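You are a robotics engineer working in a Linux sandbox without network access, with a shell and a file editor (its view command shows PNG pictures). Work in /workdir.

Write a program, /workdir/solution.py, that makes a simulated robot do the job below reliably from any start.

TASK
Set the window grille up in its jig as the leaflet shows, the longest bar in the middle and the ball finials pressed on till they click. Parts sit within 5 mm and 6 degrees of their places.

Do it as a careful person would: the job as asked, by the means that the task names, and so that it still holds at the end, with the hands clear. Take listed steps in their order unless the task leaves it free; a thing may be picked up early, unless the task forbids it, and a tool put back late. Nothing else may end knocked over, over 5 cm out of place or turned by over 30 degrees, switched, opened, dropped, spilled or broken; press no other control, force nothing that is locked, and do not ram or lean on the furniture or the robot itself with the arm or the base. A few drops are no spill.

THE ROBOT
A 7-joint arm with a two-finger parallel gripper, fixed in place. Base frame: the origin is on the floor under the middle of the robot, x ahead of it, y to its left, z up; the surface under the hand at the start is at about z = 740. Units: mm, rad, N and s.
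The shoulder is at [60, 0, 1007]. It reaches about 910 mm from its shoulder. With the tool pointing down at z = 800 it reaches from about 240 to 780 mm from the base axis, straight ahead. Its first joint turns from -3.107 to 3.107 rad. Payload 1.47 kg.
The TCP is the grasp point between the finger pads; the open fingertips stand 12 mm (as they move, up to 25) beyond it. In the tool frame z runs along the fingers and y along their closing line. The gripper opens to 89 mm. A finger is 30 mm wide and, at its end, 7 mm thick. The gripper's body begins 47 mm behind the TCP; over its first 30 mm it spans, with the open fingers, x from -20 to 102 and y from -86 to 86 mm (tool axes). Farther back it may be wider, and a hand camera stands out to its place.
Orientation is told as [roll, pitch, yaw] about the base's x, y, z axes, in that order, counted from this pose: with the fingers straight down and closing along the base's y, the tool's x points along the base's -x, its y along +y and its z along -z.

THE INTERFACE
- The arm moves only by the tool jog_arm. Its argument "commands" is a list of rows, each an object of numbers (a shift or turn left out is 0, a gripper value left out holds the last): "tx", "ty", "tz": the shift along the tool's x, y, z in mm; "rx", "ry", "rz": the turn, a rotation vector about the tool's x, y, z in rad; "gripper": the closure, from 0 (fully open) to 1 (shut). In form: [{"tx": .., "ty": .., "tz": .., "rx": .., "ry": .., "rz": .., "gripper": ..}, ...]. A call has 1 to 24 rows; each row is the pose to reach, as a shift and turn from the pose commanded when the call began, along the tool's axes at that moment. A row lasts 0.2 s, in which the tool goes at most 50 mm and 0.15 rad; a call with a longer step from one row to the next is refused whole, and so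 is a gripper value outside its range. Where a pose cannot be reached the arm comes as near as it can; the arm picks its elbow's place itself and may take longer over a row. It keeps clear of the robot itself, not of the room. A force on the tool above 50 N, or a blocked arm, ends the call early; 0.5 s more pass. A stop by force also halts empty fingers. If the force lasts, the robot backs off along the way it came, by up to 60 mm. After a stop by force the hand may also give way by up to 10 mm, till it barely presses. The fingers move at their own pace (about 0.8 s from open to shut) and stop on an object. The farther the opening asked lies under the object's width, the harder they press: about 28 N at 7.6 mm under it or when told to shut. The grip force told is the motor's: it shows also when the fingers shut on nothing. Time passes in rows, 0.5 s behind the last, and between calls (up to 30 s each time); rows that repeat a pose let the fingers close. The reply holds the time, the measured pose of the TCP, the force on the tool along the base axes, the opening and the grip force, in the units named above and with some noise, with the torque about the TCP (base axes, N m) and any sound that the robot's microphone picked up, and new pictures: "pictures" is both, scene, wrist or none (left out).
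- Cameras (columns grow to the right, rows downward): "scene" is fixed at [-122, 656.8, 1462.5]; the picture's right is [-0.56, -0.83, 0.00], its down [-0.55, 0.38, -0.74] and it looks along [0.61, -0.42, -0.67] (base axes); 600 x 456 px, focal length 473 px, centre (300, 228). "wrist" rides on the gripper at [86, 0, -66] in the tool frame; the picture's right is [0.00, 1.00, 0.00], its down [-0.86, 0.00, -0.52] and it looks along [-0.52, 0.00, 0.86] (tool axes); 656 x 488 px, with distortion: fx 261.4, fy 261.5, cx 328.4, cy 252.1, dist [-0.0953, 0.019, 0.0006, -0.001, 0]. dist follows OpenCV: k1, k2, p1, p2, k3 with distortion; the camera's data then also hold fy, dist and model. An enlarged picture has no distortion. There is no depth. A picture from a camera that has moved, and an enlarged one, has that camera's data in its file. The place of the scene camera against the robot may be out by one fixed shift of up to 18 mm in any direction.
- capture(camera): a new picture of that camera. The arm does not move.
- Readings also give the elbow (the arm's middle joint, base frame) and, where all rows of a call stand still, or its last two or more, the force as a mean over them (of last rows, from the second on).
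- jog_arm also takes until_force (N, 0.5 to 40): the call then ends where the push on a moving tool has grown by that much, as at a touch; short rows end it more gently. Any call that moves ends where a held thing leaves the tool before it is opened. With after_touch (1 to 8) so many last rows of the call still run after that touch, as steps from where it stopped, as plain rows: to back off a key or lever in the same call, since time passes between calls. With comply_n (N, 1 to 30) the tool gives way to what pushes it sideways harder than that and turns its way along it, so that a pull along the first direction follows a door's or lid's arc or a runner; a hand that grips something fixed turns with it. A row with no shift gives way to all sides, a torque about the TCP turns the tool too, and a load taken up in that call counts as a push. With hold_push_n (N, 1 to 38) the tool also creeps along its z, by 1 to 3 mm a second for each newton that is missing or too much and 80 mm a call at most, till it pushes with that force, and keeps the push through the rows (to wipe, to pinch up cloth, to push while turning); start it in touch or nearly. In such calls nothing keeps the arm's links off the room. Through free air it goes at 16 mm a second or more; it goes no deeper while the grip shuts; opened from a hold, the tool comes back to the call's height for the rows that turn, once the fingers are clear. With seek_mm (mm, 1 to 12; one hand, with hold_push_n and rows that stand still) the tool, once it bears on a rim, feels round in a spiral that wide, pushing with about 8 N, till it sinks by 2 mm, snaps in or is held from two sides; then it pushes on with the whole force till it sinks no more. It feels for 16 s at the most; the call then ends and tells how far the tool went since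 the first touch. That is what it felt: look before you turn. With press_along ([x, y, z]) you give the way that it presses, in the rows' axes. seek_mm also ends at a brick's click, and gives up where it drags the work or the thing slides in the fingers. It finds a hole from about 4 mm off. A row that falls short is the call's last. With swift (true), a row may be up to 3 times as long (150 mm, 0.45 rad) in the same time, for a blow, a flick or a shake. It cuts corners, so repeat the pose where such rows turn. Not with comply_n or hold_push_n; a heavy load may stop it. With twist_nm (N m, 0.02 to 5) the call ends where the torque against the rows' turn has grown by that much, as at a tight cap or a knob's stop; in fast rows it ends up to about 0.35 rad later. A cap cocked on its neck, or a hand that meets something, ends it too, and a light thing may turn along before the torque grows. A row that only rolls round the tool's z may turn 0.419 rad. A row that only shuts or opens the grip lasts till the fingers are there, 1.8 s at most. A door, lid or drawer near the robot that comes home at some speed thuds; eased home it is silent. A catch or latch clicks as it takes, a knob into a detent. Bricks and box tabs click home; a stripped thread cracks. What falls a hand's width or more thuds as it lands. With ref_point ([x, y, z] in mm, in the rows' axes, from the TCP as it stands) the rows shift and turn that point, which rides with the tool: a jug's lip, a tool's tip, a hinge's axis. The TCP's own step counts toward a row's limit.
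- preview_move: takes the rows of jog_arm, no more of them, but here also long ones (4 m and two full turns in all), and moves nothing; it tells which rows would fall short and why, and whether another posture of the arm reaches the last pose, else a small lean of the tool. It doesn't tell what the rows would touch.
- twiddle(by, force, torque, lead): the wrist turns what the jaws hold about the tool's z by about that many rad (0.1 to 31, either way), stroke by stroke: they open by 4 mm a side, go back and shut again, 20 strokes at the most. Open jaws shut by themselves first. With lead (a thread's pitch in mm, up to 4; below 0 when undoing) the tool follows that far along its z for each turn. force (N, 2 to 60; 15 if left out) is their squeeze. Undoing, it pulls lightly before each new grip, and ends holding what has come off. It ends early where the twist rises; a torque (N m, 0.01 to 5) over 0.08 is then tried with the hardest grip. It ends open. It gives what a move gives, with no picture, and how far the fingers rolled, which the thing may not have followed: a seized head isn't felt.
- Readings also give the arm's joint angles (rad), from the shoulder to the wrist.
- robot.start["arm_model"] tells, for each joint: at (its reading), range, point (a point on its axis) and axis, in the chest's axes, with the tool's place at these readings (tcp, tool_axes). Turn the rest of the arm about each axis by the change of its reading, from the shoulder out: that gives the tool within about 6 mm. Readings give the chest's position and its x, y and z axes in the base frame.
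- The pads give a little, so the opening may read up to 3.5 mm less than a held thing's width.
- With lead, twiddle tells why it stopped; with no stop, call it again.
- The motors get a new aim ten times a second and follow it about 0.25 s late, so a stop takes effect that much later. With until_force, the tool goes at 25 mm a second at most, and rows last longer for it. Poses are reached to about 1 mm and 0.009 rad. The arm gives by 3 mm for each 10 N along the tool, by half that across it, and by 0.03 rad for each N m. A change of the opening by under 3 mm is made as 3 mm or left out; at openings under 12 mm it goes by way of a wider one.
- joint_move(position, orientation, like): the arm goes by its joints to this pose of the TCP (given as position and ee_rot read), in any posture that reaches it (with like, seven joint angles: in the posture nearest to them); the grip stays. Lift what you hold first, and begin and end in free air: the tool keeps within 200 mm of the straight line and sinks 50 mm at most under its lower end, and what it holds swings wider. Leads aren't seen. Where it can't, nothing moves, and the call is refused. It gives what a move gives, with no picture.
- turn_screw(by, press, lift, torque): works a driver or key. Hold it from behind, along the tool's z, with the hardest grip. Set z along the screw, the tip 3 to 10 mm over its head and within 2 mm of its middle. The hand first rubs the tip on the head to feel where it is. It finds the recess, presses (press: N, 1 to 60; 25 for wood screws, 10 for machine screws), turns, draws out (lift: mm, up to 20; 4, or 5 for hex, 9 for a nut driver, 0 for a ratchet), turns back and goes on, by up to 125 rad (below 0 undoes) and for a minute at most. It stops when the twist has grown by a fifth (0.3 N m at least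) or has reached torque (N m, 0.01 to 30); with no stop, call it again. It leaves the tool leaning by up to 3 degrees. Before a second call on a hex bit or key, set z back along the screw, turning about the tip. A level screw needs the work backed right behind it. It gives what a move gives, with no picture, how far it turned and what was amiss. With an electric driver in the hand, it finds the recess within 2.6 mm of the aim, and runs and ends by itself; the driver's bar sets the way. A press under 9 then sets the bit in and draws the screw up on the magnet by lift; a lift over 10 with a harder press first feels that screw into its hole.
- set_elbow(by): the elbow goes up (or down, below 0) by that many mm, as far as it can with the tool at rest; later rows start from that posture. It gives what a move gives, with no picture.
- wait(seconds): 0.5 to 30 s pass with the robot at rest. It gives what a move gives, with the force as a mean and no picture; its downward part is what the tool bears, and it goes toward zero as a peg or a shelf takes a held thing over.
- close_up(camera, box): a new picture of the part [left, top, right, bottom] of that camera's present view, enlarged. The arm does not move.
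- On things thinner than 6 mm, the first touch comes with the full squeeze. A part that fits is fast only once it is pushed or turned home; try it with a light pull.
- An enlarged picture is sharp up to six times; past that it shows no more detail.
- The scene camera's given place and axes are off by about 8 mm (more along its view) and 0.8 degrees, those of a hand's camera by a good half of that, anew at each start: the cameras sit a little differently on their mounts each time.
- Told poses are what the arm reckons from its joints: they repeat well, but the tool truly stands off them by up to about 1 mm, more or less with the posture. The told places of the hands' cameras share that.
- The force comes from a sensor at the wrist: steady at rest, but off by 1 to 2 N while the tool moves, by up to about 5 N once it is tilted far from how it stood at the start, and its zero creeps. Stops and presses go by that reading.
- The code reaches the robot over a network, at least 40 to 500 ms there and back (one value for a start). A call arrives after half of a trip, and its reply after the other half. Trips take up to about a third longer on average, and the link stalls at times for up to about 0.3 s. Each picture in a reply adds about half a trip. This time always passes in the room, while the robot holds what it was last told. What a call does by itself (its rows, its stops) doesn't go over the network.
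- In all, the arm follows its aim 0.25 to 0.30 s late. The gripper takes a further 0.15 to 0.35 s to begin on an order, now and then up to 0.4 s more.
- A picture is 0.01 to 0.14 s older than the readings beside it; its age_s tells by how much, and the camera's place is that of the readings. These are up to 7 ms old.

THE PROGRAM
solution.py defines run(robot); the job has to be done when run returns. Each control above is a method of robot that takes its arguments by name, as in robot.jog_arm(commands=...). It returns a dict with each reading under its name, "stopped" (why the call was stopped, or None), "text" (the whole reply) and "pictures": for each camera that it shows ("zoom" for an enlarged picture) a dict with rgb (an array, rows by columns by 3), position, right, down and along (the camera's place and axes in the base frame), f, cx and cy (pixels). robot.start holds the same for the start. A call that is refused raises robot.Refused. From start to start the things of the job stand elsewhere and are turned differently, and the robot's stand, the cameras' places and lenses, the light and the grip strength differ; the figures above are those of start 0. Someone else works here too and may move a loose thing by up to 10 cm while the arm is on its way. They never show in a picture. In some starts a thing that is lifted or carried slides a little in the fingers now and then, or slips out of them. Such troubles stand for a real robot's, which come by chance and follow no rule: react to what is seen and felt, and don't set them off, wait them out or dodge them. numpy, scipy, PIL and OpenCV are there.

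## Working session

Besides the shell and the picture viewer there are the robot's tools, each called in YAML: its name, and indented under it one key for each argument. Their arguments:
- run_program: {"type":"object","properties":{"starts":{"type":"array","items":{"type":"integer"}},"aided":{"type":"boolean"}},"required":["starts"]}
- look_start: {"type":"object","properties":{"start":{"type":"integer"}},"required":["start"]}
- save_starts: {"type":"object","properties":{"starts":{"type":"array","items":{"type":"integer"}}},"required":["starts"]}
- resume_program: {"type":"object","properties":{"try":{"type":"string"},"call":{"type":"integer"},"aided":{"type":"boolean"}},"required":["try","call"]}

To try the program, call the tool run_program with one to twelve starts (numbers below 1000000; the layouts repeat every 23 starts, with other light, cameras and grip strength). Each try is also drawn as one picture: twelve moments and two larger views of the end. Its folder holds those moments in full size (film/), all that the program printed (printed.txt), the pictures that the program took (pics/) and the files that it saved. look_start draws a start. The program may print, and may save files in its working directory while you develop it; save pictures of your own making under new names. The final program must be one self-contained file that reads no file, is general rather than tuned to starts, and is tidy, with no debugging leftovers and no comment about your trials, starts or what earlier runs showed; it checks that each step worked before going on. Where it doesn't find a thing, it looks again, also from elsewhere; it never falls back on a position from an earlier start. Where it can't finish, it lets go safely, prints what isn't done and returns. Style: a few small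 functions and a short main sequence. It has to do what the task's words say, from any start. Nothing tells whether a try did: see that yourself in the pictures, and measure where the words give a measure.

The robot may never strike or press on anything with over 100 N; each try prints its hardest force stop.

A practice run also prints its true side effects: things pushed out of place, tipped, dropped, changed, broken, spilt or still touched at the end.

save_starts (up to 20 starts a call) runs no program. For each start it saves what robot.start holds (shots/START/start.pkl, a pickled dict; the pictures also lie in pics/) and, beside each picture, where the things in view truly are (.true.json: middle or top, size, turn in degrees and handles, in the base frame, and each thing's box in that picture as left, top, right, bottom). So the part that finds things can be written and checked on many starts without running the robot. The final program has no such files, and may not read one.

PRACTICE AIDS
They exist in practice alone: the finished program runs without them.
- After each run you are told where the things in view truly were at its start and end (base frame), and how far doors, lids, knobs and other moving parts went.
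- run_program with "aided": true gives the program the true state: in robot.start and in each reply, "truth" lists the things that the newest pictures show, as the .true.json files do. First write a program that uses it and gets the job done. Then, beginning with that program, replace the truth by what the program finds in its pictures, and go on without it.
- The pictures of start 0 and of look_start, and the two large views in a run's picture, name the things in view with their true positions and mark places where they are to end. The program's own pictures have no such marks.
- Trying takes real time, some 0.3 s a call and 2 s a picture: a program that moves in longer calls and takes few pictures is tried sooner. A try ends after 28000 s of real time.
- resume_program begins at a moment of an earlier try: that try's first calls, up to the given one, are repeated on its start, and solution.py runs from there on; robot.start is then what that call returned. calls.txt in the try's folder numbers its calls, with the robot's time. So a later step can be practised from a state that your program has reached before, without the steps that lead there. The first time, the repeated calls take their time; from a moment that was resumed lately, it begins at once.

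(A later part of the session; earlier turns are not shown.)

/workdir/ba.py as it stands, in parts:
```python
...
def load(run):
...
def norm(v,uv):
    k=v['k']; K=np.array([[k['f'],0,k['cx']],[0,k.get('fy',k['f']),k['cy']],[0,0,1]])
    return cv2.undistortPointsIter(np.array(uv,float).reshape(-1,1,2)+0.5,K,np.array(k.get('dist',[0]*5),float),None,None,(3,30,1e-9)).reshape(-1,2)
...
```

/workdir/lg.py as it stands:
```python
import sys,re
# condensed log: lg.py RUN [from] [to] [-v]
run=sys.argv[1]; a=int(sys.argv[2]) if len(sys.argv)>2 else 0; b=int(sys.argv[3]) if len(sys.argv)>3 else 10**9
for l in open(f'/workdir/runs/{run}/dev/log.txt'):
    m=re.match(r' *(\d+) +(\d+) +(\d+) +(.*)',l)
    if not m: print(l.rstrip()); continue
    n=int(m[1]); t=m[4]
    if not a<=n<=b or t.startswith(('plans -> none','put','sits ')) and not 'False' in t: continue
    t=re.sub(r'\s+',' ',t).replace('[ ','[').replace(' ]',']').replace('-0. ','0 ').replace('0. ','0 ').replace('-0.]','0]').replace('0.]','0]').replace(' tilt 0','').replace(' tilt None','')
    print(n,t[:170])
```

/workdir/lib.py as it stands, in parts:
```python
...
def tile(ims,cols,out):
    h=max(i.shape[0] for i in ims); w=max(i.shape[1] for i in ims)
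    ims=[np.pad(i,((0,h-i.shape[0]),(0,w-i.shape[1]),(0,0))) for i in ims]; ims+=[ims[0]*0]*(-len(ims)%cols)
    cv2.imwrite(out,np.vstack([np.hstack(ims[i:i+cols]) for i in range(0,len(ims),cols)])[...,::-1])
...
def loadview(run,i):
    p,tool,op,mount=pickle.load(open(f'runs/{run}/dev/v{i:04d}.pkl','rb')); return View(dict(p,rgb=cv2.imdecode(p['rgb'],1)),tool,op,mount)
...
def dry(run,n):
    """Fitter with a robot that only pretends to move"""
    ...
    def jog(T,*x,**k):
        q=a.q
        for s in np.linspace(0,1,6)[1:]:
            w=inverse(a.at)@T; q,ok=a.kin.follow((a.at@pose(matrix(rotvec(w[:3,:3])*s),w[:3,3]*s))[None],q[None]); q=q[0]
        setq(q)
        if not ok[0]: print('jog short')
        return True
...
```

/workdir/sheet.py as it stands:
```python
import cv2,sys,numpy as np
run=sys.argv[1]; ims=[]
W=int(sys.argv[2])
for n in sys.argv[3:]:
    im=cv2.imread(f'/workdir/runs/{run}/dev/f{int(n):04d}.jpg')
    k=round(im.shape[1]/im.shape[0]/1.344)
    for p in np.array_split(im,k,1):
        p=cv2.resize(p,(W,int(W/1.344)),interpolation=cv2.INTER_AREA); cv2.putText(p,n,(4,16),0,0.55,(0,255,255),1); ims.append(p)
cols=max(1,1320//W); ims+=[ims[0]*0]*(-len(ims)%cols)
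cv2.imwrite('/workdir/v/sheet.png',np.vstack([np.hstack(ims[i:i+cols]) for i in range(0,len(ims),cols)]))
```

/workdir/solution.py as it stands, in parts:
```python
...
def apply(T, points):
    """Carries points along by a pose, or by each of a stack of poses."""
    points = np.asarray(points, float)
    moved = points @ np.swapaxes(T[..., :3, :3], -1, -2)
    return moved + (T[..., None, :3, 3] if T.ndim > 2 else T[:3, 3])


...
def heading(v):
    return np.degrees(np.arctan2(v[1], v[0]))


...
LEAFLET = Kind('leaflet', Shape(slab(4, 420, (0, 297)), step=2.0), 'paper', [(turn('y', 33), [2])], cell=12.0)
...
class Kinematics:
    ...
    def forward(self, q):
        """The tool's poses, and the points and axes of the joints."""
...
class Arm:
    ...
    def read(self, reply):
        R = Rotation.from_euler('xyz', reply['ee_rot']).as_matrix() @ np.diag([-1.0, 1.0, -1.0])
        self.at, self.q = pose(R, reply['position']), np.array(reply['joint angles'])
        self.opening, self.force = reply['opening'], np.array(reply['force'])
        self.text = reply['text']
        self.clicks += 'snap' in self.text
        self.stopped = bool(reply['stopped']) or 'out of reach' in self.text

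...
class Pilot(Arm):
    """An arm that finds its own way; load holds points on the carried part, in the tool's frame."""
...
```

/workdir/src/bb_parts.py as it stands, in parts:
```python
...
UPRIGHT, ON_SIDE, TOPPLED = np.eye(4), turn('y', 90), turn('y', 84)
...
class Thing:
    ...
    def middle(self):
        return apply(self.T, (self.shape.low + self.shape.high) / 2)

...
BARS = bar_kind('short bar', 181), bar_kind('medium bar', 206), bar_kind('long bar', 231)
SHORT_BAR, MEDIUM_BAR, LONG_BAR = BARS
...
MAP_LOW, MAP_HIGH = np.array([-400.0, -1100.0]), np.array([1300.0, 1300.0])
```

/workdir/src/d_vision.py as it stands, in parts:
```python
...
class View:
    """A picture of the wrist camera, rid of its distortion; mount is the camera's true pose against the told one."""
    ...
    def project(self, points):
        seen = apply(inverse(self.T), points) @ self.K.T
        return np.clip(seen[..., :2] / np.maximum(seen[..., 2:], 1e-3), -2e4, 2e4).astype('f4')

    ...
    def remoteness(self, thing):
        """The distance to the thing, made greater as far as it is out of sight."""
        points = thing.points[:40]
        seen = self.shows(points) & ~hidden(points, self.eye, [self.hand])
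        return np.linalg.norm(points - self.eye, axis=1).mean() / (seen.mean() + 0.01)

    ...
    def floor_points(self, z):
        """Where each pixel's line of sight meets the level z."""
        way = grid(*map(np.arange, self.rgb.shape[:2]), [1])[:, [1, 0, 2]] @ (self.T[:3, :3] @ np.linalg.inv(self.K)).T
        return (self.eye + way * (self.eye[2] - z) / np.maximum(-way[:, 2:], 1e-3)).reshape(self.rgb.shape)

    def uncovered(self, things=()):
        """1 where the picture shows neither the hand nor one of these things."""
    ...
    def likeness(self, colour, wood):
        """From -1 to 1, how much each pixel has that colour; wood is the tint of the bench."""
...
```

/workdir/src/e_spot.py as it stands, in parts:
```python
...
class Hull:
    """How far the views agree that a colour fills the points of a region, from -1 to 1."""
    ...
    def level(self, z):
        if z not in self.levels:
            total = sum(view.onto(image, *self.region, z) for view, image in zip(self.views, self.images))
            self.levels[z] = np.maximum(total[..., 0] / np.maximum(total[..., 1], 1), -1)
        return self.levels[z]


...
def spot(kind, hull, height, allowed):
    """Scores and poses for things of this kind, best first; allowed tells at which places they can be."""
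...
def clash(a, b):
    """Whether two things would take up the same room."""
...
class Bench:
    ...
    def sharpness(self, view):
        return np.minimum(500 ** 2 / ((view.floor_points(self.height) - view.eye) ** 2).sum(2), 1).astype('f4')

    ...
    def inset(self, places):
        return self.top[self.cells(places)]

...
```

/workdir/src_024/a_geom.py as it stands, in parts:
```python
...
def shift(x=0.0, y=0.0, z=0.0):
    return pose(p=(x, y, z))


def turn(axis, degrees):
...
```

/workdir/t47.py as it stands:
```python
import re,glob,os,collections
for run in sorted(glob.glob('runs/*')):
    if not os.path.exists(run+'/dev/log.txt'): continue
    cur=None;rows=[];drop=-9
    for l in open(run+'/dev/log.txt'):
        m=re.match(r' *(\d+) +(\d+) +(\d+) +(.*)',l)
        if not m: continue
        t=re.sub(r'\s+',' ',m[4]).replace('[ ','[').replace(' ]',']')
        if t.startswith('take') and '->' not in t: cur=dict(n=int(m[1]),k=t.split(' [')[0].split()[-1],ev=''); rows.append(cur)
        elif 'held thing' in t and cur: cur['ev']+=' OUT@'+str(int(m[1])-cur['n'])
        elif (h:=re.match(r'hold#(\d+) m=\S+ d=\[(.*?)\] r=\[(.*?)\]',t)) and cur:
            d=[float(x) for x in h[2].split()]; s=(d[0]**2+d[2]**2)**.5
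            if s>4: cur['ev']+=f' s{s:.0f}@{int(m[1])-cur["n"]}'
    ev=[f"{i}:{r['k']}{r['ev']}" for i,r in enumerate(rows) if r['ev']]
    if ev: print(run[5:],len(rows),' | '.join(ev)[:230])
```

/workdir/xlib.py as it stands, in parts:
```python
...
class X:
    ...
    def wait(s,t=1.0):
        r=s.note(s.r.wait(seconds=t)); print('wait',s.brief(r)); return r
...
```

```bash
cd /workdir; export OMP_NUM_THREADS=1; python an.py 025 | cut -c1-1500; python t47.py | grep 025; grep -h 'held thing' runs/025*/dev/log.txt | cut -c1-170
```

```text
## 025_start12
351 find_urgent -> [('rail', '[-331.8 -110.2 26.]')] | 381 find_urgent -> [('rail', '[-331.8 -110.3 25.4]')] | 867 REFUSED joint_move it found no way there; nothing moved | 1211 end 523 MB t=2104 cpu=334
## 025_start13
377 find_urgent -> [('finial', '[-90.8 -97.6 11.1]')] | 408 find_urgent -> [('finial', '[-91.2 -98.2 10.5]')] | 630 sleeve ~ joint_move the held thing left the heard: thud z 1030.4 F [-1.0, -4.4, -1.9] o | 630 TROUBLE in put a move was cut short | 631 sleeve ~ wait None heard: thud, thud z 1031.1 F [-0.4, -0.4, -0.1] op 0.0 | 634 survey | 694 reject fit#132 sleeve m=0.22 d=[0.3 -1. | 694 survey | 754 reject fit#135 sleeve m=0.30 d=[-0. -0. | 754 survey | 814 reject fit#138 sleeve m=0.23 d=[-0. -0. | 814 survey | 874 reject fit#141 sleeve m=0.25 d=[0.1 0.1 | 913 survey | 973 reject fit#151 sleeve m=0.23 d=[0. -0.  | 973 survey | 1033 reject fit#154 sleeve m=0.24 d=[-0. 0.  | 1033 survey | 1102 reject fit#157 sleeve m=0.27 d=[-0. -0. | 1102 survey | 1164 reject fit#160 sleeve m=0.21 d=[-0.1 -0 | 1199 survey | 1262 reject fit#170 sleeve m=0.27 d=[0.1 0.3 | 1262 survey | 1325 reject fit#173 sleeve m=0.23 d=[0. 0.2  | 1325 survey | 1385 reject fit#176 sleeve m=0.26 d=[0. -0.  | 1385 survey | 1445 reject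 fit#179 sleeve m=0.20 d=[0.1 0.1 | 1448 survey | 1508 reject fit#182 sleeve m=0.19 d=[0. -0.1 | 1508 STOP survey | 1508 end 561 MB t=2920 cpu=359
## 025_start14
456 short bar ~ joint_move the held thing left the heard: thud z 993.8 F [0.1, 0.4, -0.2] op 0 | 456 TROUBLE in put a move was cut short | 460 survey | 533 reject fit#97 short bar m=0.37 d=[-0. 0 | 533 survey | 601 reject fit#100 short bar m=0.35 d=[0. 0 | 601 survey | 671 reject fit#103 short bar m=0.37 d=[0. - | 671 survey | 739 reject fit#106 short bar m=0.42 d=[0. - | 742 survey | 886 TROUBLE in take the short bar is not where it was | 940 reject fit#134 short bar m=0.14 d=[0.4  | 940 survey | 1008 reject fit#137 short bar m=0.43 d=[0. 0 | 1008 survey | 1081 reject fit#140 short bar m=0.33 d=[-0.  | 1081 survey | 1150 reject fit#143 short bar m=0.42 d=[0. - | 1150 survey | 1223 reject fit#146 short bar m=0.42 d=[0. 0 | 1405 reject fit#188 sleeve m=0.19 d=[-0. 0.  | 1405 survey | 1489 reject fit#194 short bar m=0.43 d=[-0.  | 1489 survey | 1558 reject fit#197 short bar m=0.38 d=[-0.  | 1558 survey | 1627 reject fit#200 short bar m=0.30 d=[-0.  | 1627 survey | 1697 reject fit#203 short bar m=0.57 d=[-0.  | 1697 STOP survey | 1697 end 652 MB t=2718 cpu=452
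## 025_start15
1026 finial hold#207 m=53/65/65/65/63/63/31 d=[-1.9 -0.7 1.4] r=[1.2 -4.5 2.5] op=21.9  | 1115 REFUSED joint_move it found no way there; nothing moved | 1234 end 504 MB t=2292 cpu=329
## 025_start16
358 find_urgent -> [('rail', '[-332.8 -88.6 26.3]'), ('sleeve', '[-67.1 -135.3 31.2]')] | 388 find_urgent -> [('rail', '[-332.8 -88.7 25.6]'), ('sleeve', '[-67.1 -135.6 30.6]')] | 430 find_urgent -> [('sleeve', '[-67.1 -135.6 30.6]')] | 595 medium bar hold#125 m=74/78/69/80/66/62/58 d=[-2.8 -0.2 1.6] r=[0.1 1.1 -0.1] op=9.9  | 695 REFUSED joint_move it found no way there; nothing moved | 780 rail ~ joint_move the held thing left the z 880.1 F [0.1, -1.7, 0.8] op 0.0 | 780 TROUBLE in put a move was cut short | 784 survey | 925 ring ~ jog_arm row 3: the held thing le z 862.7 F [0.1, -1.3, 1.9] op 0.0 | 925 TROUBLE in take the hand was stopped on its way | 929 survey | 1003 ring hold#182 m=68/69/71/71/61/61/66 d=[-1.8 0.2 3.5] r=[0.3 -3.3 -0.2] op=16.1  | 1006 ring hold#183 m=58/60/69/54/54/49/48 d=[3.1 -0. -5.4] r=[0.1 7.5 -0.3] op=16.1  | 1036 ring hold#190 m=49/53/74/76/76/73/60 d=[-0.7 -0.3 9.7] r=[0.6 -1.6 -0.4] op=16.1 | 1075 TROUBLE in take the fingers missed the ring | 1078 survey | 1157 ring hold#202 m=69/59/69/73/72/72/67 d=[-1.2 -0.6 5.5] r=[0.4 -2.5 -0.1] op=16.1 | 1160 ring hold#203 m=66/70/69/63/59/53/56 d=[1.8 -0.4 -3.7] r=[-0.1 2.4 0.1] op=16.1  | 1474 TROUBLE in take the finial has slipped out | 1478 survey | 1596 finial hold#274 m=60/67/67/67/25/25/30 d=[-0.8 0.6 2.6] r=[-2.1 1.4 -0.8] op=22.0  | 1603 seek  | 1604 finial ~ jog_arm row 4: it sank and bears z 1006.4 F [0.7, -1.5, 2.9] op 22.0 | 1620 end 536 MB t=2804 cpu=426
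025_start13 10 7:sleeve OUT@15
025_start14 5 2:bar OUT@15
025_start16 28 11:rail OUT@16 | 14:ring OUT@14 | 15:ring s6@22 | 16:ring s10@14 | 18:ring s6@19 s4@22
 630   1361  224      ~ joint_move the held thing left the  heard: thud z 1030.4 F [-1.0, -4.4, -1.9] op 0.0
 456    832  182      ~ joint_move the held thing left the  heard: thud z 993.8 F [0.1, 0.4, -0.2] op 0.0
 780   1431  255      ~ joint_move the held thing left the  z 880.1 F [0.1, -1.7, 0.8] op 0.0
 925   1669  279      ~ jog_arm row 3: the held thing le z 862.7 F [0.1, -1.3, 1.9] op 0.0
```

```bash
cd /workdir; export OMP_NUM_THREADS=1; python lg.py 025_start13 600 634 | cut -c1-150; sed -n '622,632p' runs/025_start13/calls.txt | cut -c1-260; echo; python lg.py 025_start14 438 460 | cut -c1-150;  sed -n '450,458p' runs/025_start14/calls.txt | cut -c1-260
```

```text
601 hold#125 m=80/80/55/79/76/54/56 d=[0.2 0.4 0.3] r=[0 -0.1 0] op=9.9 
604 hold#126 m=69/69/50/68/47/47/46 d=[-0.1 -0.2 0] r=[0 0 0] op=9.9 
604 fit#127 rail m=0.56 d=[0.1 -0.2 -0.1] r=[0 0 0] 
606 lower [-0.6 1.2 231.1] yaw -90
607 lower -> True [-0.3 0.8 232.] F [0 -0.7 2.3]
615 fit#128 long bar m=0.76 d=[0.9 1.4 0.7] r=[-0.1 0.3 0.1] 
615 fit#129 long bar m=0.73 d=[1.6 1.9 0.3] r=[0 0 0] 
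615 install ==== sleeve [-115.5 0 81.6]
615 plans -> 407 best 1.3 held [15.4 0 37.2]
615 take sleeve [110.1 200.8 69.1] yaw -106 tilt -32
620 fit#130 sleeve m=0.59 d=[-0.1 -0.3 0.2] r=[-0.2 -0.5 0] 
628 hold#131 m=58/60/58/47/20/24/21 d=[-0.3 0.4 0.3] r=[-0.1 -0.3 0.1] op=20.9 
628 take -> op 20.9 held [15.3 0.6 37.5]
630 ~ joint_move the held thing left the heard: thud z 1030.4 F [-1.0, -4.4, -1.9] op 0.0
630 TROUBLE in put a move was cut short
630 recover 
631 ~ wait None heard: thud, thud z 1031.1 F [-0.4, -0.4, -0.1] op 0.0
634 survey 
622 1344.5 s jog_arm
623 1348.4 s jog_arm
624 1350.2 s jog_arm
625 1351.6 s jog_arm
626 1353.5 s jog_arm
627 1354.9 s wait
628 1355.3 s close_up
629 1358.9 s jog_arm
630 1360.8 s joint_move
631 1362.2 s wait
632 1363.7 s wait

441 fit#93 short bar m=0.75 d=[1.1 -0.2 -0.4] r=[-0.1 0.3 -0.1] 
441 fit#94 short bar m=0.74 d=[0.3 -0.5 0] r=[0 0 0] 
441 install ==== short bar [116. 0.2 194.4]
441 plans -> 29 best 0.1 held [0 0 -13.6]
441 take short bar [277.3 -94.9 181.2] yaw 0 tilt -0
447 fit#95 short bar m=0.86 d=[0.5 0 0] r=[-0.1 0.1 0] 
455 hold#96 m=76/77/76/77/74/51/49 d=[0.2 -0.2 0.3] r=[-0.2 -0.2 0] op=9.9 
455 take -> op 9.9 held [-0.2 0.3 -13.9]
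456 ~ joint_move the held thing left the heard: thud z 993.8 F [0.1, 0.4, -0.2] op 0.0
456 TROUBLE in put a move was cut short
456 recover 
460 survey 
450 824.9 s jog_arm
451 826.1 s jog_arm
452 827.1 s jog_arm
453 828.5 s jog_arm
454 829.7 s wait
455 829.8 s close_up
456 832.4 s joint_move
457 833.5 s wait
458 834.6 s wait
```

View /workdir/runs/025_start14/film.png

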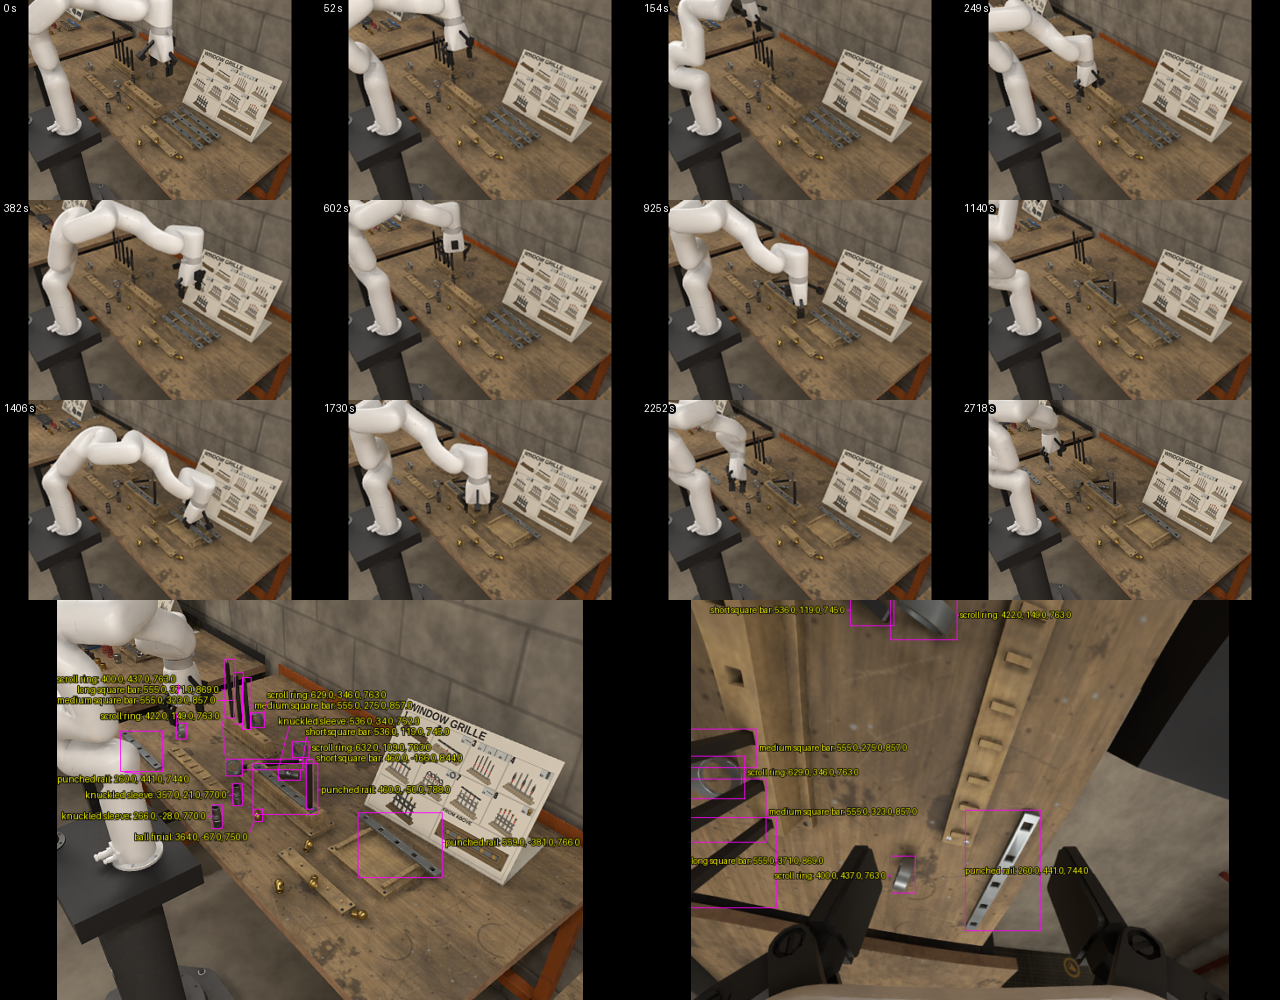

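```bash
cd /workdir; export OMP_NUM_THREADS=1; python lg.py 025_start14 460 1000 | grep -v 'hold#\|plans\|~ jog' | cut -c1-120 | head -50; python sheet.py 025_start14 330 97 100 106 137 203 194
```

```text
460 survey 
520 best -> short bar [364. -326. 746.]
520 examine short bar [-366.9 95.2 5.8]
533 search moved short bar [-11.3 -8.1 7.3] [-0.2 0.2 -68.5]
533 lookalike short bar [0.37]
533 fit#97 short bar m=0.37 d=[0 0 0.1] r=[0 0.1 0] 
533 examine -> False
533 survey 
590 best -> short bar [364. 274. 749.]
590 examine short bar [233.2 96.3 9.7]
601 lookalike short bar [0.35]
601 fit#100 short bar m=0.35 d=[0 0.1 0] r=[0 0 0] 
601 examine -> False
601 survey 
659 best -> short bar [516. -405. 746.]
659 examine short bar [-263.9 -56. 5.4]
671 search moved short bar [-0.8 0.9 11.8] [-5.7 -0.6 -179.3]
671 lookalike short bar [0.33]
671 fit#103 short bar m=0.37 d=[0 -0.1 1.7] r=[0.6 -0.1 0] 
671 examine -> False
671 survey 
727 best -> short bar [363. -326. 746.]
727 examine short bar [-366.7 95.4 5.5]
739 search moved short bar [-11.6 -27.1 8.2] [-0.1 0.1 -67.9]
739 lookalike short bar [0.42]
739 fit#106 short bar m=0.42 d=[0 -0.1 -0.1] r=[0 0.2 0] 
739 examine -> False
739 recover 
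742 survey 
799 best -> short bar [508. -414. 746.]
799 examine short bar [-272.9 -45. 5.4]
811 search moved short bar [1.6 16.3 17.] [0 0.7 -21.7]
811 lookalike short bar [0.49]
811 fit#109 short bar m=0.49 d=[0 1. 0.1] r=[0.1 0 0] 
824 fit#112 tenon m=0.34 d=[-0.1 8.7 0.7] r=[0 0 0] 
838 fit#113 tenon m=0.28 d=[0.4 3. -0.7] r=[0 0 0] 
838 examine -> True
838 blocker 
838 examine rail [-330.2 -46.1 24.4]
850 fit#114 rail m=0.67 d=[0 0 0] r=[0 0 0] 
850 examine -> True
850 blocker -> rail
850 take rail [-333.4 -46.5 49.6] yaw -180 tilt -15
855 fit#117 rail m=0.71 d=[-0.5 1. -0.3] r=[0.3 0 0] 
863 take -> op 22.1 held [3. 1. 26.]
875 lower [492.8 201. 32.7] yaw 0 tilt -15
876 lower -> True [493.3 200.9 32.] F [0.4 -0.5 -1.9]
879 take short bar [-306.5 -45.1 44.7] yaw -180 tilt 19
886 fit#121 short bar m=0.14 d=[-0.5 -2.4 -0.2] r=[-0.2 0.2 -0.2] 
886 TROUBLE in take the short bar is not where it was
```

View /workdir/v/sheet.png

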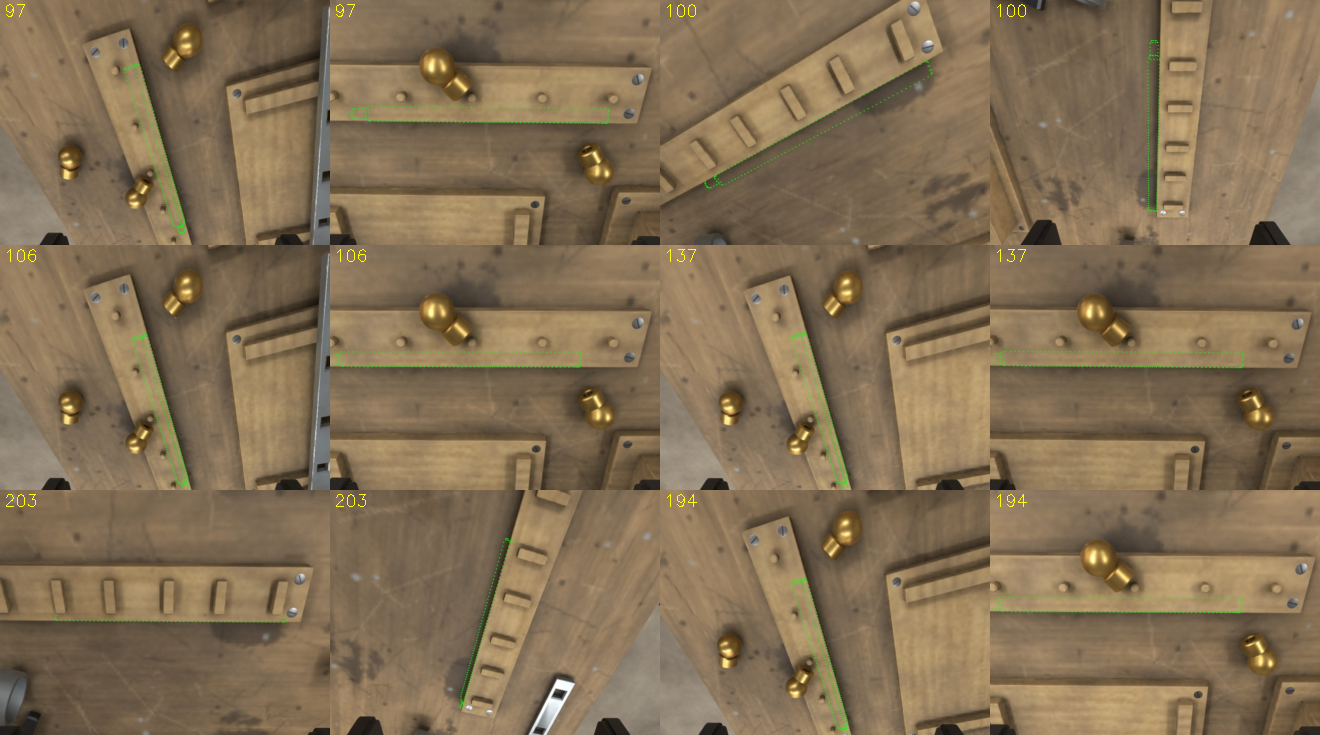

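```bash
cd /workdir; export OMP_NUM_THREADS=1; cat t25.py | head -30; cat > t50.py <<'E'
from lib import *
import os
run='025_start14'
ids=sorted(int(f[-8:-4]) for f in glob.glob(f'runs/{run}/dev/v*.pkl'))
full=[i for i in ids if 'dist' in pickle.load(open(f'runs/{run}/dev/v{i:04d}.pkl','rb'))[0]]
groups=np.split(full,np.where(np.diff(full)>1)[0]+1); print([(g[0],len(g)) for g in groups])
f=dry(run,441); b=f.bench
V=[loadview(run,i) for i in groups[1]]
t=Thing(SHORT_BAR,shift(536,119,745)@turn('z',64)@ON_SIDE@shift(z=90))
V.sort(key=lambda v:v.remoteness(t)); ims=[]
for v in V[:6]:
    c=v.project(t.middle[None])[0]; crop=lambda im:cv2.resize(cv2.getRectSubPix(im,(146,146),(float(c[0]),float(c[1]))),None,fx=1.5,fy=1.5)
    ims.append(np.vstack([crop(v.rgb.clip(0,255).astype('u1')),np.dstack([crop(((v.likeness('black',b.wood)+1)*127).astype('u1'))]*3)]))
tile(ims,6,'v/a.png')
E
python t50.py
```

```text
from lib import *
import os
def survey_views(run):
    V=[];i=1
    while True:
        p,tool,op,mount=pickle.load(open(f'runs/{run}/dev/v{i:04d}.pkl','rb'))
        if 'dist' not in p: return V
        V.append(loadview(run,i)); i+=1
if __name__=='__main__':
 ims=[]
 for run in ('019_start3','019_start5'):
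  ss=sorted(glob.glob(f'runs/{run}/dev/s0*.pkl')); f=dry(run,int(ss[0][-8:-4])); B=f.bench; V=survey_views(run)
  for v in V: v.T=v.told@B.mount
  cells=np.argwhere(B.top); low,high=MAP_LOW+5*cells.min(0),MAP_LOW+5*cells.max(0); print(low,high,len(V))
  hull=Hull(V,[v.uncovered()*B.sharpness(v) for v in V],'paper',B.wood,low,high,12.)
  for s,T in spot(LEAFLET,hull,B.height,lambda at:(B.inset(at)>8)&(np.hypot(*at.T)<1000))[:6]: print(round(s,2),T[:3,3],heading(T[:3,2]).round())
  l=[t for t in B.fixtures if t.kind is LEAFLET][0]
  for v in sorted(V,key=lambda v:v.remoteness(l))[:3]:
    ims.append(cv2.resize(draw(v,[l]),None,fx=.45,fy=.45,interpolation=cv2.INTER_AREA))
  ims.append(cv2.resize(np.dstack([(hull.level(B.height+z)*127+128).clip(0,255).astype('u1') for z in (40,120,200)])[::-1,::-1],(318,237)))
 tile(ims,4,'v/a.png')
[(np.int64(1), 15), (np.int64(78), 16), (np.int64(96), 15), (np.int64(113), 15), (np.int64(130), 15), (np.int64(147), 15), (np.int64(183), 15), (np.int64(200), 16), (np.int64(218), 15), (np.int64(235), 16), (np.int64(281), 15), (np.int64(300), 15), (np.int64(317), 15), (np.int64(334), 15)]
```

View /workdir/v/a.png

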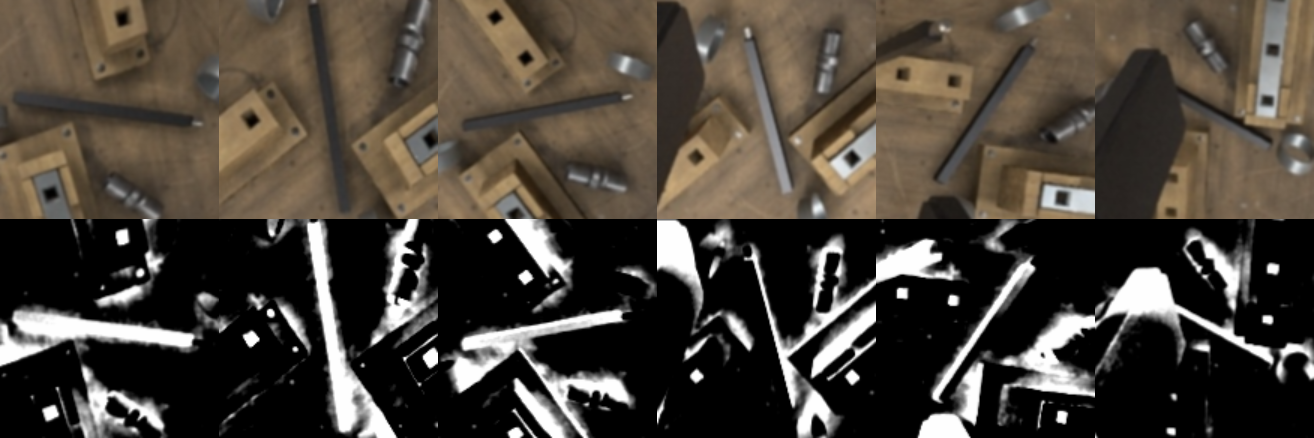

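```bash
cd /workdir; export OMP_NUM_THREADS=1; cat >> lib.py <<'E'
def surveys(run):
    ids=sorted(int(f[-8:-4]) for f in glob.glob(f'runs/{run}/dev/v*.pkl'))
    full=[i for i in ids if 'dist' in pickle.load(open(f'runs/{run}/dev/v{i:04d}.pkl','rb'))[0]]
    return np.split(full,np.where(np.diff(full)>1)[0]+1)
def hull_of(b,V,colour,cell=3.0,known=None):
    cells=np.argwhere(b.top); low,high=MAP_LOW+5*cells.min(0),MAP_LOW+5*cells.max(0)
    known=[t for t in b.things if t.kind.colour!='pale'] if known is None else known
    return Hull(V,[v.uncovered(known)*b.sharpness(v)*(b.inset(v.floor_points(b.height))>5) for v in V],colour,b.wood,low,high,cell)
def distinct(kind,found,n=4):
    out=[]
    for s,T in found:
        t=Thing(kind,T)
        if not any(clash(t,o) for _,o in out): out.append((s,t))
        if len(out)==n: break
    return out
E
cat > t51.py <<'E'
from lib import *
run='025_start14'; G=surveys(run); f=dry(run,441); b=f.bench
b.loose=[t for t in b.loose if t.kind is not SHORT_BAR]
V=[loadview(run,i) for i in G[1]]; ims=[]
for colour in ('black','steel','iron'):
    h=hull_of(b,V,colour)
    print(colour,*[f'{s:.2f}{t.middle.round()}' for s,t in distinct(SHORT_BAR,spot(SHORT_BAR,h,b.height,b.possible),6)])
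    ims.append(cv2.resize(np.dstack([(h.level(b.height+6)*127+128).clip(0,255).astype('u1')]*3)[::-1,::-1],None,fx=1.2,fy=1.2))
tile(ims,2,'v/a.png')
E
python t51.py
```

```text
black 0.33[ 517. -403.  745.] 0.27[ 364. -328.  745.] 0.24[364. 272. 755.] 0.22[ 807. -772.  745.] 0.20[521. 120. 745.] 0.20[ 756. -769.  755.]
steel 0.54[537. 116. 745.] 0.49[ 811. -268.  745.] 0.42[ 720. -193.  745.] 0.27[ 747. -274.  745.] 0.22[ 720. -201.  755.] 0.21[ 723. -212.  745.]
iron 0.69[537. 116. 745.] 0.47[ 811. -268.  745.] 0.39[ 717. -194.  745.] 0.27[ 840. -777.  745.] 0.26[ 750. -277.  745.] 0.22[ 514. -403.  745.]
```

View /workdir/v/a.png

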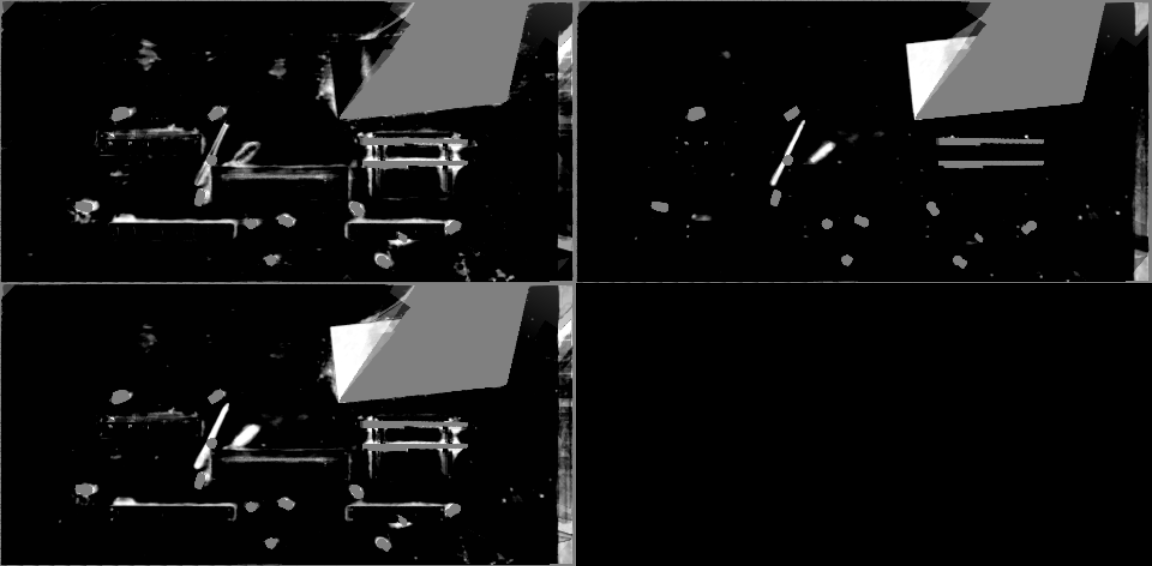

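```bash
cd /workdir; export OMP_NUM_THREADS=1; cat > t52.py <<'E'
from lib import *
ims=[]
for s in (12,13,14,15,16):
    run=f'025_start{s}'; ss=sorted(glob.glob(f'runs/{run}/dev/s0*.pkl')); f=dry(run,int(ss[0][-8:-4])); B=f.bench
    V=[loadview(run,i) for i in surveys(run)[0]]
    for v in V: v.T=v.told@B.mount
    l=[t for t in B.fixtures if t.kind is LEAFLET][0]; print(s,l.middle.round(),heading(l.T[:3,2]).round())
    v=sorted(V,key=lambda v:v.remoteness(l))[0]
    im=v.rgb.clip(0,255).astype('u1').copy(); cv2.polylines(im,[v.project(apply(l.T,[[0,-210,0],[0,210,0],[0,210,297],[0,-210,297]])).round().astype('i4')],True,(0,255,0),2)
    ims.append(cv2.resize(im,None,fx=.37,fy=.37,interpolation=cv2.INTER_AREA))
tile(ims,5,'v/a.png')
E
python t52.py
cat src/*.py > solution.py; cat >> solution.py <<'E'
def run(robot):
    arm = Pilot(robot); t = robot.wait(seconds=0.5)['t']; t1 = robot.wait(seconds=0.5)['t']; print('wait', t1 - t)
    arm.jog(shift(z=150) @ arm.aim)
    for j in (0, 6):
      for k, d in enumerate((0.02, 0.04, 0.08, 0.15, 0.3, 0.6, 1.0)):
        q = arm.q.copy(); q[j] += d * (-1) ** (k + 1) * (1 if j == 0 else -1)
        T = arm.kin.forward(q[None])[0][0]; t = robot.wait(seconds=0.5)['t']
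        r = robot.joint_move(position=T[:3, 3].tolist(), orientation=Rotation.from_matrix(T[:3, :3] @ np.diag([-1.0, 1.0, -1.0])).as_euler('xyz').tolist(), like=q.tolist())
        arm.read(r); print(j, d, round(r['t'] - t, 2), np.abs(arm.q - q).max().round(3), end=' | ')
E
```

```text
12 [996. 134. 870.] 44.0
13 [ 806. -488.  872.] 10.0
14 [ 717. -400.  873.] 6.0
15 [ 778. -339.  872.] 0.0
16 [ 895. -421.  870.] -3.0
```

View /workdir/v/a.png

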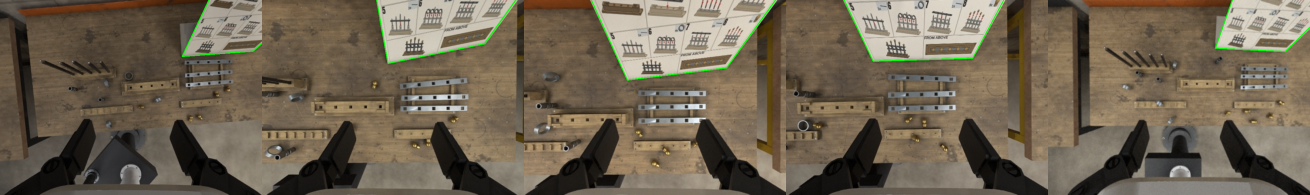

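run_program:
  starts: [0]
  aided: true

```text
start 0: the program ran to its end; ended at 45 s after 31 calls; force stops 0; side effects: none; picture: runs/026_start0/film.png
truly, at the start (base frame, mm): punched rail middle [764.0, 9.0, 766.0], turned -46.0 degrees; punched rail middle [802.0, 47.0, 766.0], turned -46.0 degrees; punched rail middle [841.0, 92.0, 766.0], turned -45.0 degrees; short square bar middle [443.0, 484.0, 844.0], turned -45.0 degrees; medium square bar middle [341.0, 586.0, 857.0], turned -45.0 degrees; long square bar middle [307.0, 619.0, 869.0], turned -45.0 degrees; medium square bar middle [375.0, 552.0, 857.0], turned -45.0 degrees; short square bar middle [409.0, 518.0, 844.0], turned -45.0 degrees; knuckled sleeve middle [472.0, 512.0, 770.0], turned 99.0 degrees; knuckled sleeve middle [594.0, 313.0, 770.0], turned 32.0 degrees; knuckled sleeve middle [477.0, 143.0, 770.0], turned -172.0 degrees; scroll ring middle [237.0, 559.0, 763.0], turned -65.0 degrees; scroll ring middle [334.0, 338.0, 763.0], turned 146.0 degrees; scroll ring middle [551.0, 523.0, 763.0], turned 19.0 degrees; scroll ring middle [257.0, 254.0, 763.0], turned 78.0 degrees; ball finial middle [388.0, 139.0, 750.0], turned 171.0 degrees
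truly, at the end (base frame, mm): punched rail middle [764.0, 9.0, 766.0], turned -46.0 degrees; punched rail middle [802.0, 47.0, 766.0], turned -46.0 degrees; punched rail middle [841.0, 92.0, 766.0], turned -45.0 degrees; short square bar middle [443.0, 484.0, 844.0], turned -45.0 degrees; medium square bar middle [341.0, 586.0, 857.0], turned -45.0 degrees; long square bar middle [307.0, 619.0, 869.0], turned -45.0 degrees; medium square bar middle [375.0, 552.0, 857.0], turned -45.0 degrees; short square bar middle [409.0, 518.0, 844.0], turned -45.0 degrees; knuckled sleeve middle [472.0, 512.0, 770.0], turned 99.0 degrees; knuckled sleeve middle [594.0, 313.0, 770.0], turned 32.0 degrees; knuckled sleeve middle [477.0, 143.0, 770.0], turned -172.0 degrees; scroll ring middle [237.0, 559.0, 763.0], turned -65.0 degrees; scroll ring middle [334.0, 338.0, 763.0], turned 146.0 degrees; scroll ring middle [551.0, 523.0, 763.0], turned 19.0 degrees; scroll ring middle [257.0, 254.0, 763.0], turned 78.0 degrees; ball finial middle [388.0, 139.0, 750.0], turned 171.0 degrees
wait 1.3
0 0.02 1.1 0.01 | 0 0.04 1.1 0.025 | 0 0.08 1.2 0.04 | 0 0.15 1.4 0.092 | 0 0.3 2.3 0.002 | 0 0.6 1.6 0.029 | 0 1.0 2.3 0.006 | 6 0.02 1.9 0.004 | 6 0.04 1.2 0.003 | 6 0.08 1.1 0.007 | 6 0.15 1.3 0.013 | 6 0.3 1.4 0.027 | 6 0.6 1.7 0.048 | 6 1.0 2.1 0.086 |
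```

```bash
cd /workdir; export OMP_NUM_THREADS=1; cat > t53.py <<'E'
from lib import *
old=View.likeness
def lk(self,colour,wood):
    if not colour.startswith('x'): return old(self,colour,wood)
    warm=(self.tint-wood)[...,0].astype('f4'); grey=self.rgb.mean(2)+4
    steel=(-warm-0.15)/0.08
    dark=(np.log(cv2.medianBlur(grey.clip(0,255).astype('u1'),91)/grey)-0.33)/0.15
    v={'x1':np.maximum(dark-1,steel),'x2':np.maximum(dark-1,steel+.5),'x3':steel+.7*dark.clip(0,3)}[colour]
    return np.clip(v,-1,1).astype('f4')
View.likeness=lk
C=('black','steel','iron','x1','x3')
for run in sys.argv[1:]:
    ss=sorted(glob.glob(f'runs/{run}/dev/s0*.pkl')); f=dry(run,int(ss[0][-8:-4])); b=f.bench
    V=[loadview(run,i) for i in surveys(run)[0]]
    for v in V: v.T=v.told@b.mount
    real=[t for t in b.loose if t.kind in BARS]; out=[]
    for c in C:
        h=hull_of(b,V,c,known=[t for t in b.fixtures if t.kind is LEAFLET]); lo=[];ph=[]
        for kind in (LONG_BAR,SHORT_BAR):
            F=spot(kind,h,b.height,b.possible)
            for r in real:
                if r.kind is kind: lo.append(max([s for s,T in F if np.linalg.norm(T[:3,3]-r.place)<6]+[0]))
            ph.append(max([s for s,T in F[:600] if T[2,2]>.8 and min(np.linalg.norm((T[:3,3]-r.place)[:2]) for r in real)>15]+[0]))
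            ph.append(max([s for s,T in F[:600] if T[2,2]<.8]+[0]))
        out.append(f'{c} {min(lo):.2f}/{max(ph[::2]):.2f}/{max(ph[1::2]):.2f}')
    print(run,*out,sep='  ',flush=True)
E
(python t53.py 025_start12 025_start13 025_start14 025_start15 025_start16 024_start1 024_start4 024_start9 > v/o1.txt &
python t53.py 024_start10 024_start11 023_start2 023_start3 022_start0 022_start7 022_start8 021_start5 > v/o2.txt; wait); cat v/o1.txt v/o2.txt
```

```text
025_start12  black 0.61/0.19/0.37  steel 0.00/0.00/0.51  iron 0.65/0.00/0.43  x1 0.47/0.00/0.49  x3 0.00/0.00/0.52
025_start13  black 0.63/0.20/0.17  steel 0.00/0.00/0.56  iron 0.75/0.36/0.48  x1 0.55/0.00/0.53  x3 0.00/0.00/0.56
025_start14  black 0.76/0.00/0.32  steel 0.00/0.00/0.53  iron 0.84/0.00/0.49  x1 0.69/0.00/0.52  x3 0.00/0.00/0.53
025_start15  black 0.76/0.00/0.53  steel 0.00/0.00/0.53  iron 0.80/0.00/0.44  x1 0.62/0.00/0.49  x3 0.00/0.00/0.51
025_start16  black 0.76/0.00/0.07  steel 0.00/0.00/0.53  iron 0.81/0.00/0.46  x1 0.56/0.00/0.48  x3 0.10/0.00/0.52
024_start1  black 0.74/0.00/0.09  steel 0.00/0.00/0.53  iron 0.80/0.00/0.51  x1 0.68/0.00/0.53  x3 0.00/0.00/0.55
024_start4  black 0.50/0.00/0.45  steel 0.00/0.00/0.55  iron 0.52/0.00/0.50  x1 0.32/0.00/0.50  x3 0.00/0.00/0.54
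024_start9  black 0.72/0.00/0.09  steel 0.00/0.00/0.54  iron 0.77/0.00/0.47  x1 0.55/0.00/0.51  x3 0.00/0.00/0.53
024_start10  black 0.67/0.00/0.46  steel 0.00/0.00/0.56  iron 0.76/0.00/0.52  x1 0.52/0.00/0.54  x3 0.00/0.00/0.57
024_start11  black 0.76/0.00/0.39  steel 0.00/0.00/0.50  iron 0.82/0.00/0.47  x1 0.68/0.00/0.49  x3 0.00/0.00/0.52
023_start2  black 0.77/0.00/0.25  steel 0.00/0.00/0.54  iron 0.82/0.00/0.46  x1 0.67/0.00/0.52  x3 0.00/0.00/0.54
023_start3  black 0.58/0.39/0.37  steel 0.00/0.00/0.52  iron 0.62/0.39/0.49  x1 0.32/0.00/0.50  x3 0.00/0.00/0.51
022_start0  black 0.58/0.00/0.16  steel 0.00/0.00/0.54  iron 0.64/0.00/0.47  x1 0.45/0.00/0.50  x3 0.00/0.00/0.54
022_start7  black 0.70/0.00/0.08  steel 0.00/0.00/0.52  iron 0.75/0.00/0.46  x1 0.54/0.00/0.50  x3 0.00/0.00/0.53
022_start8  black 0.72/0.00/0.52  steel 0.00/0.00/0.54  iron 0.77/0.00/0.50  x1 0.57/0.00/0.53  x3 0.12/0.00/0.55
021_start5  black 0.77/0.25/0.40  steel 0.00/0.00/0.51  iron 0.85/0.00/0.48  x1 0.61/0.00/0.50  x3 0.00/0.00/0.51
```

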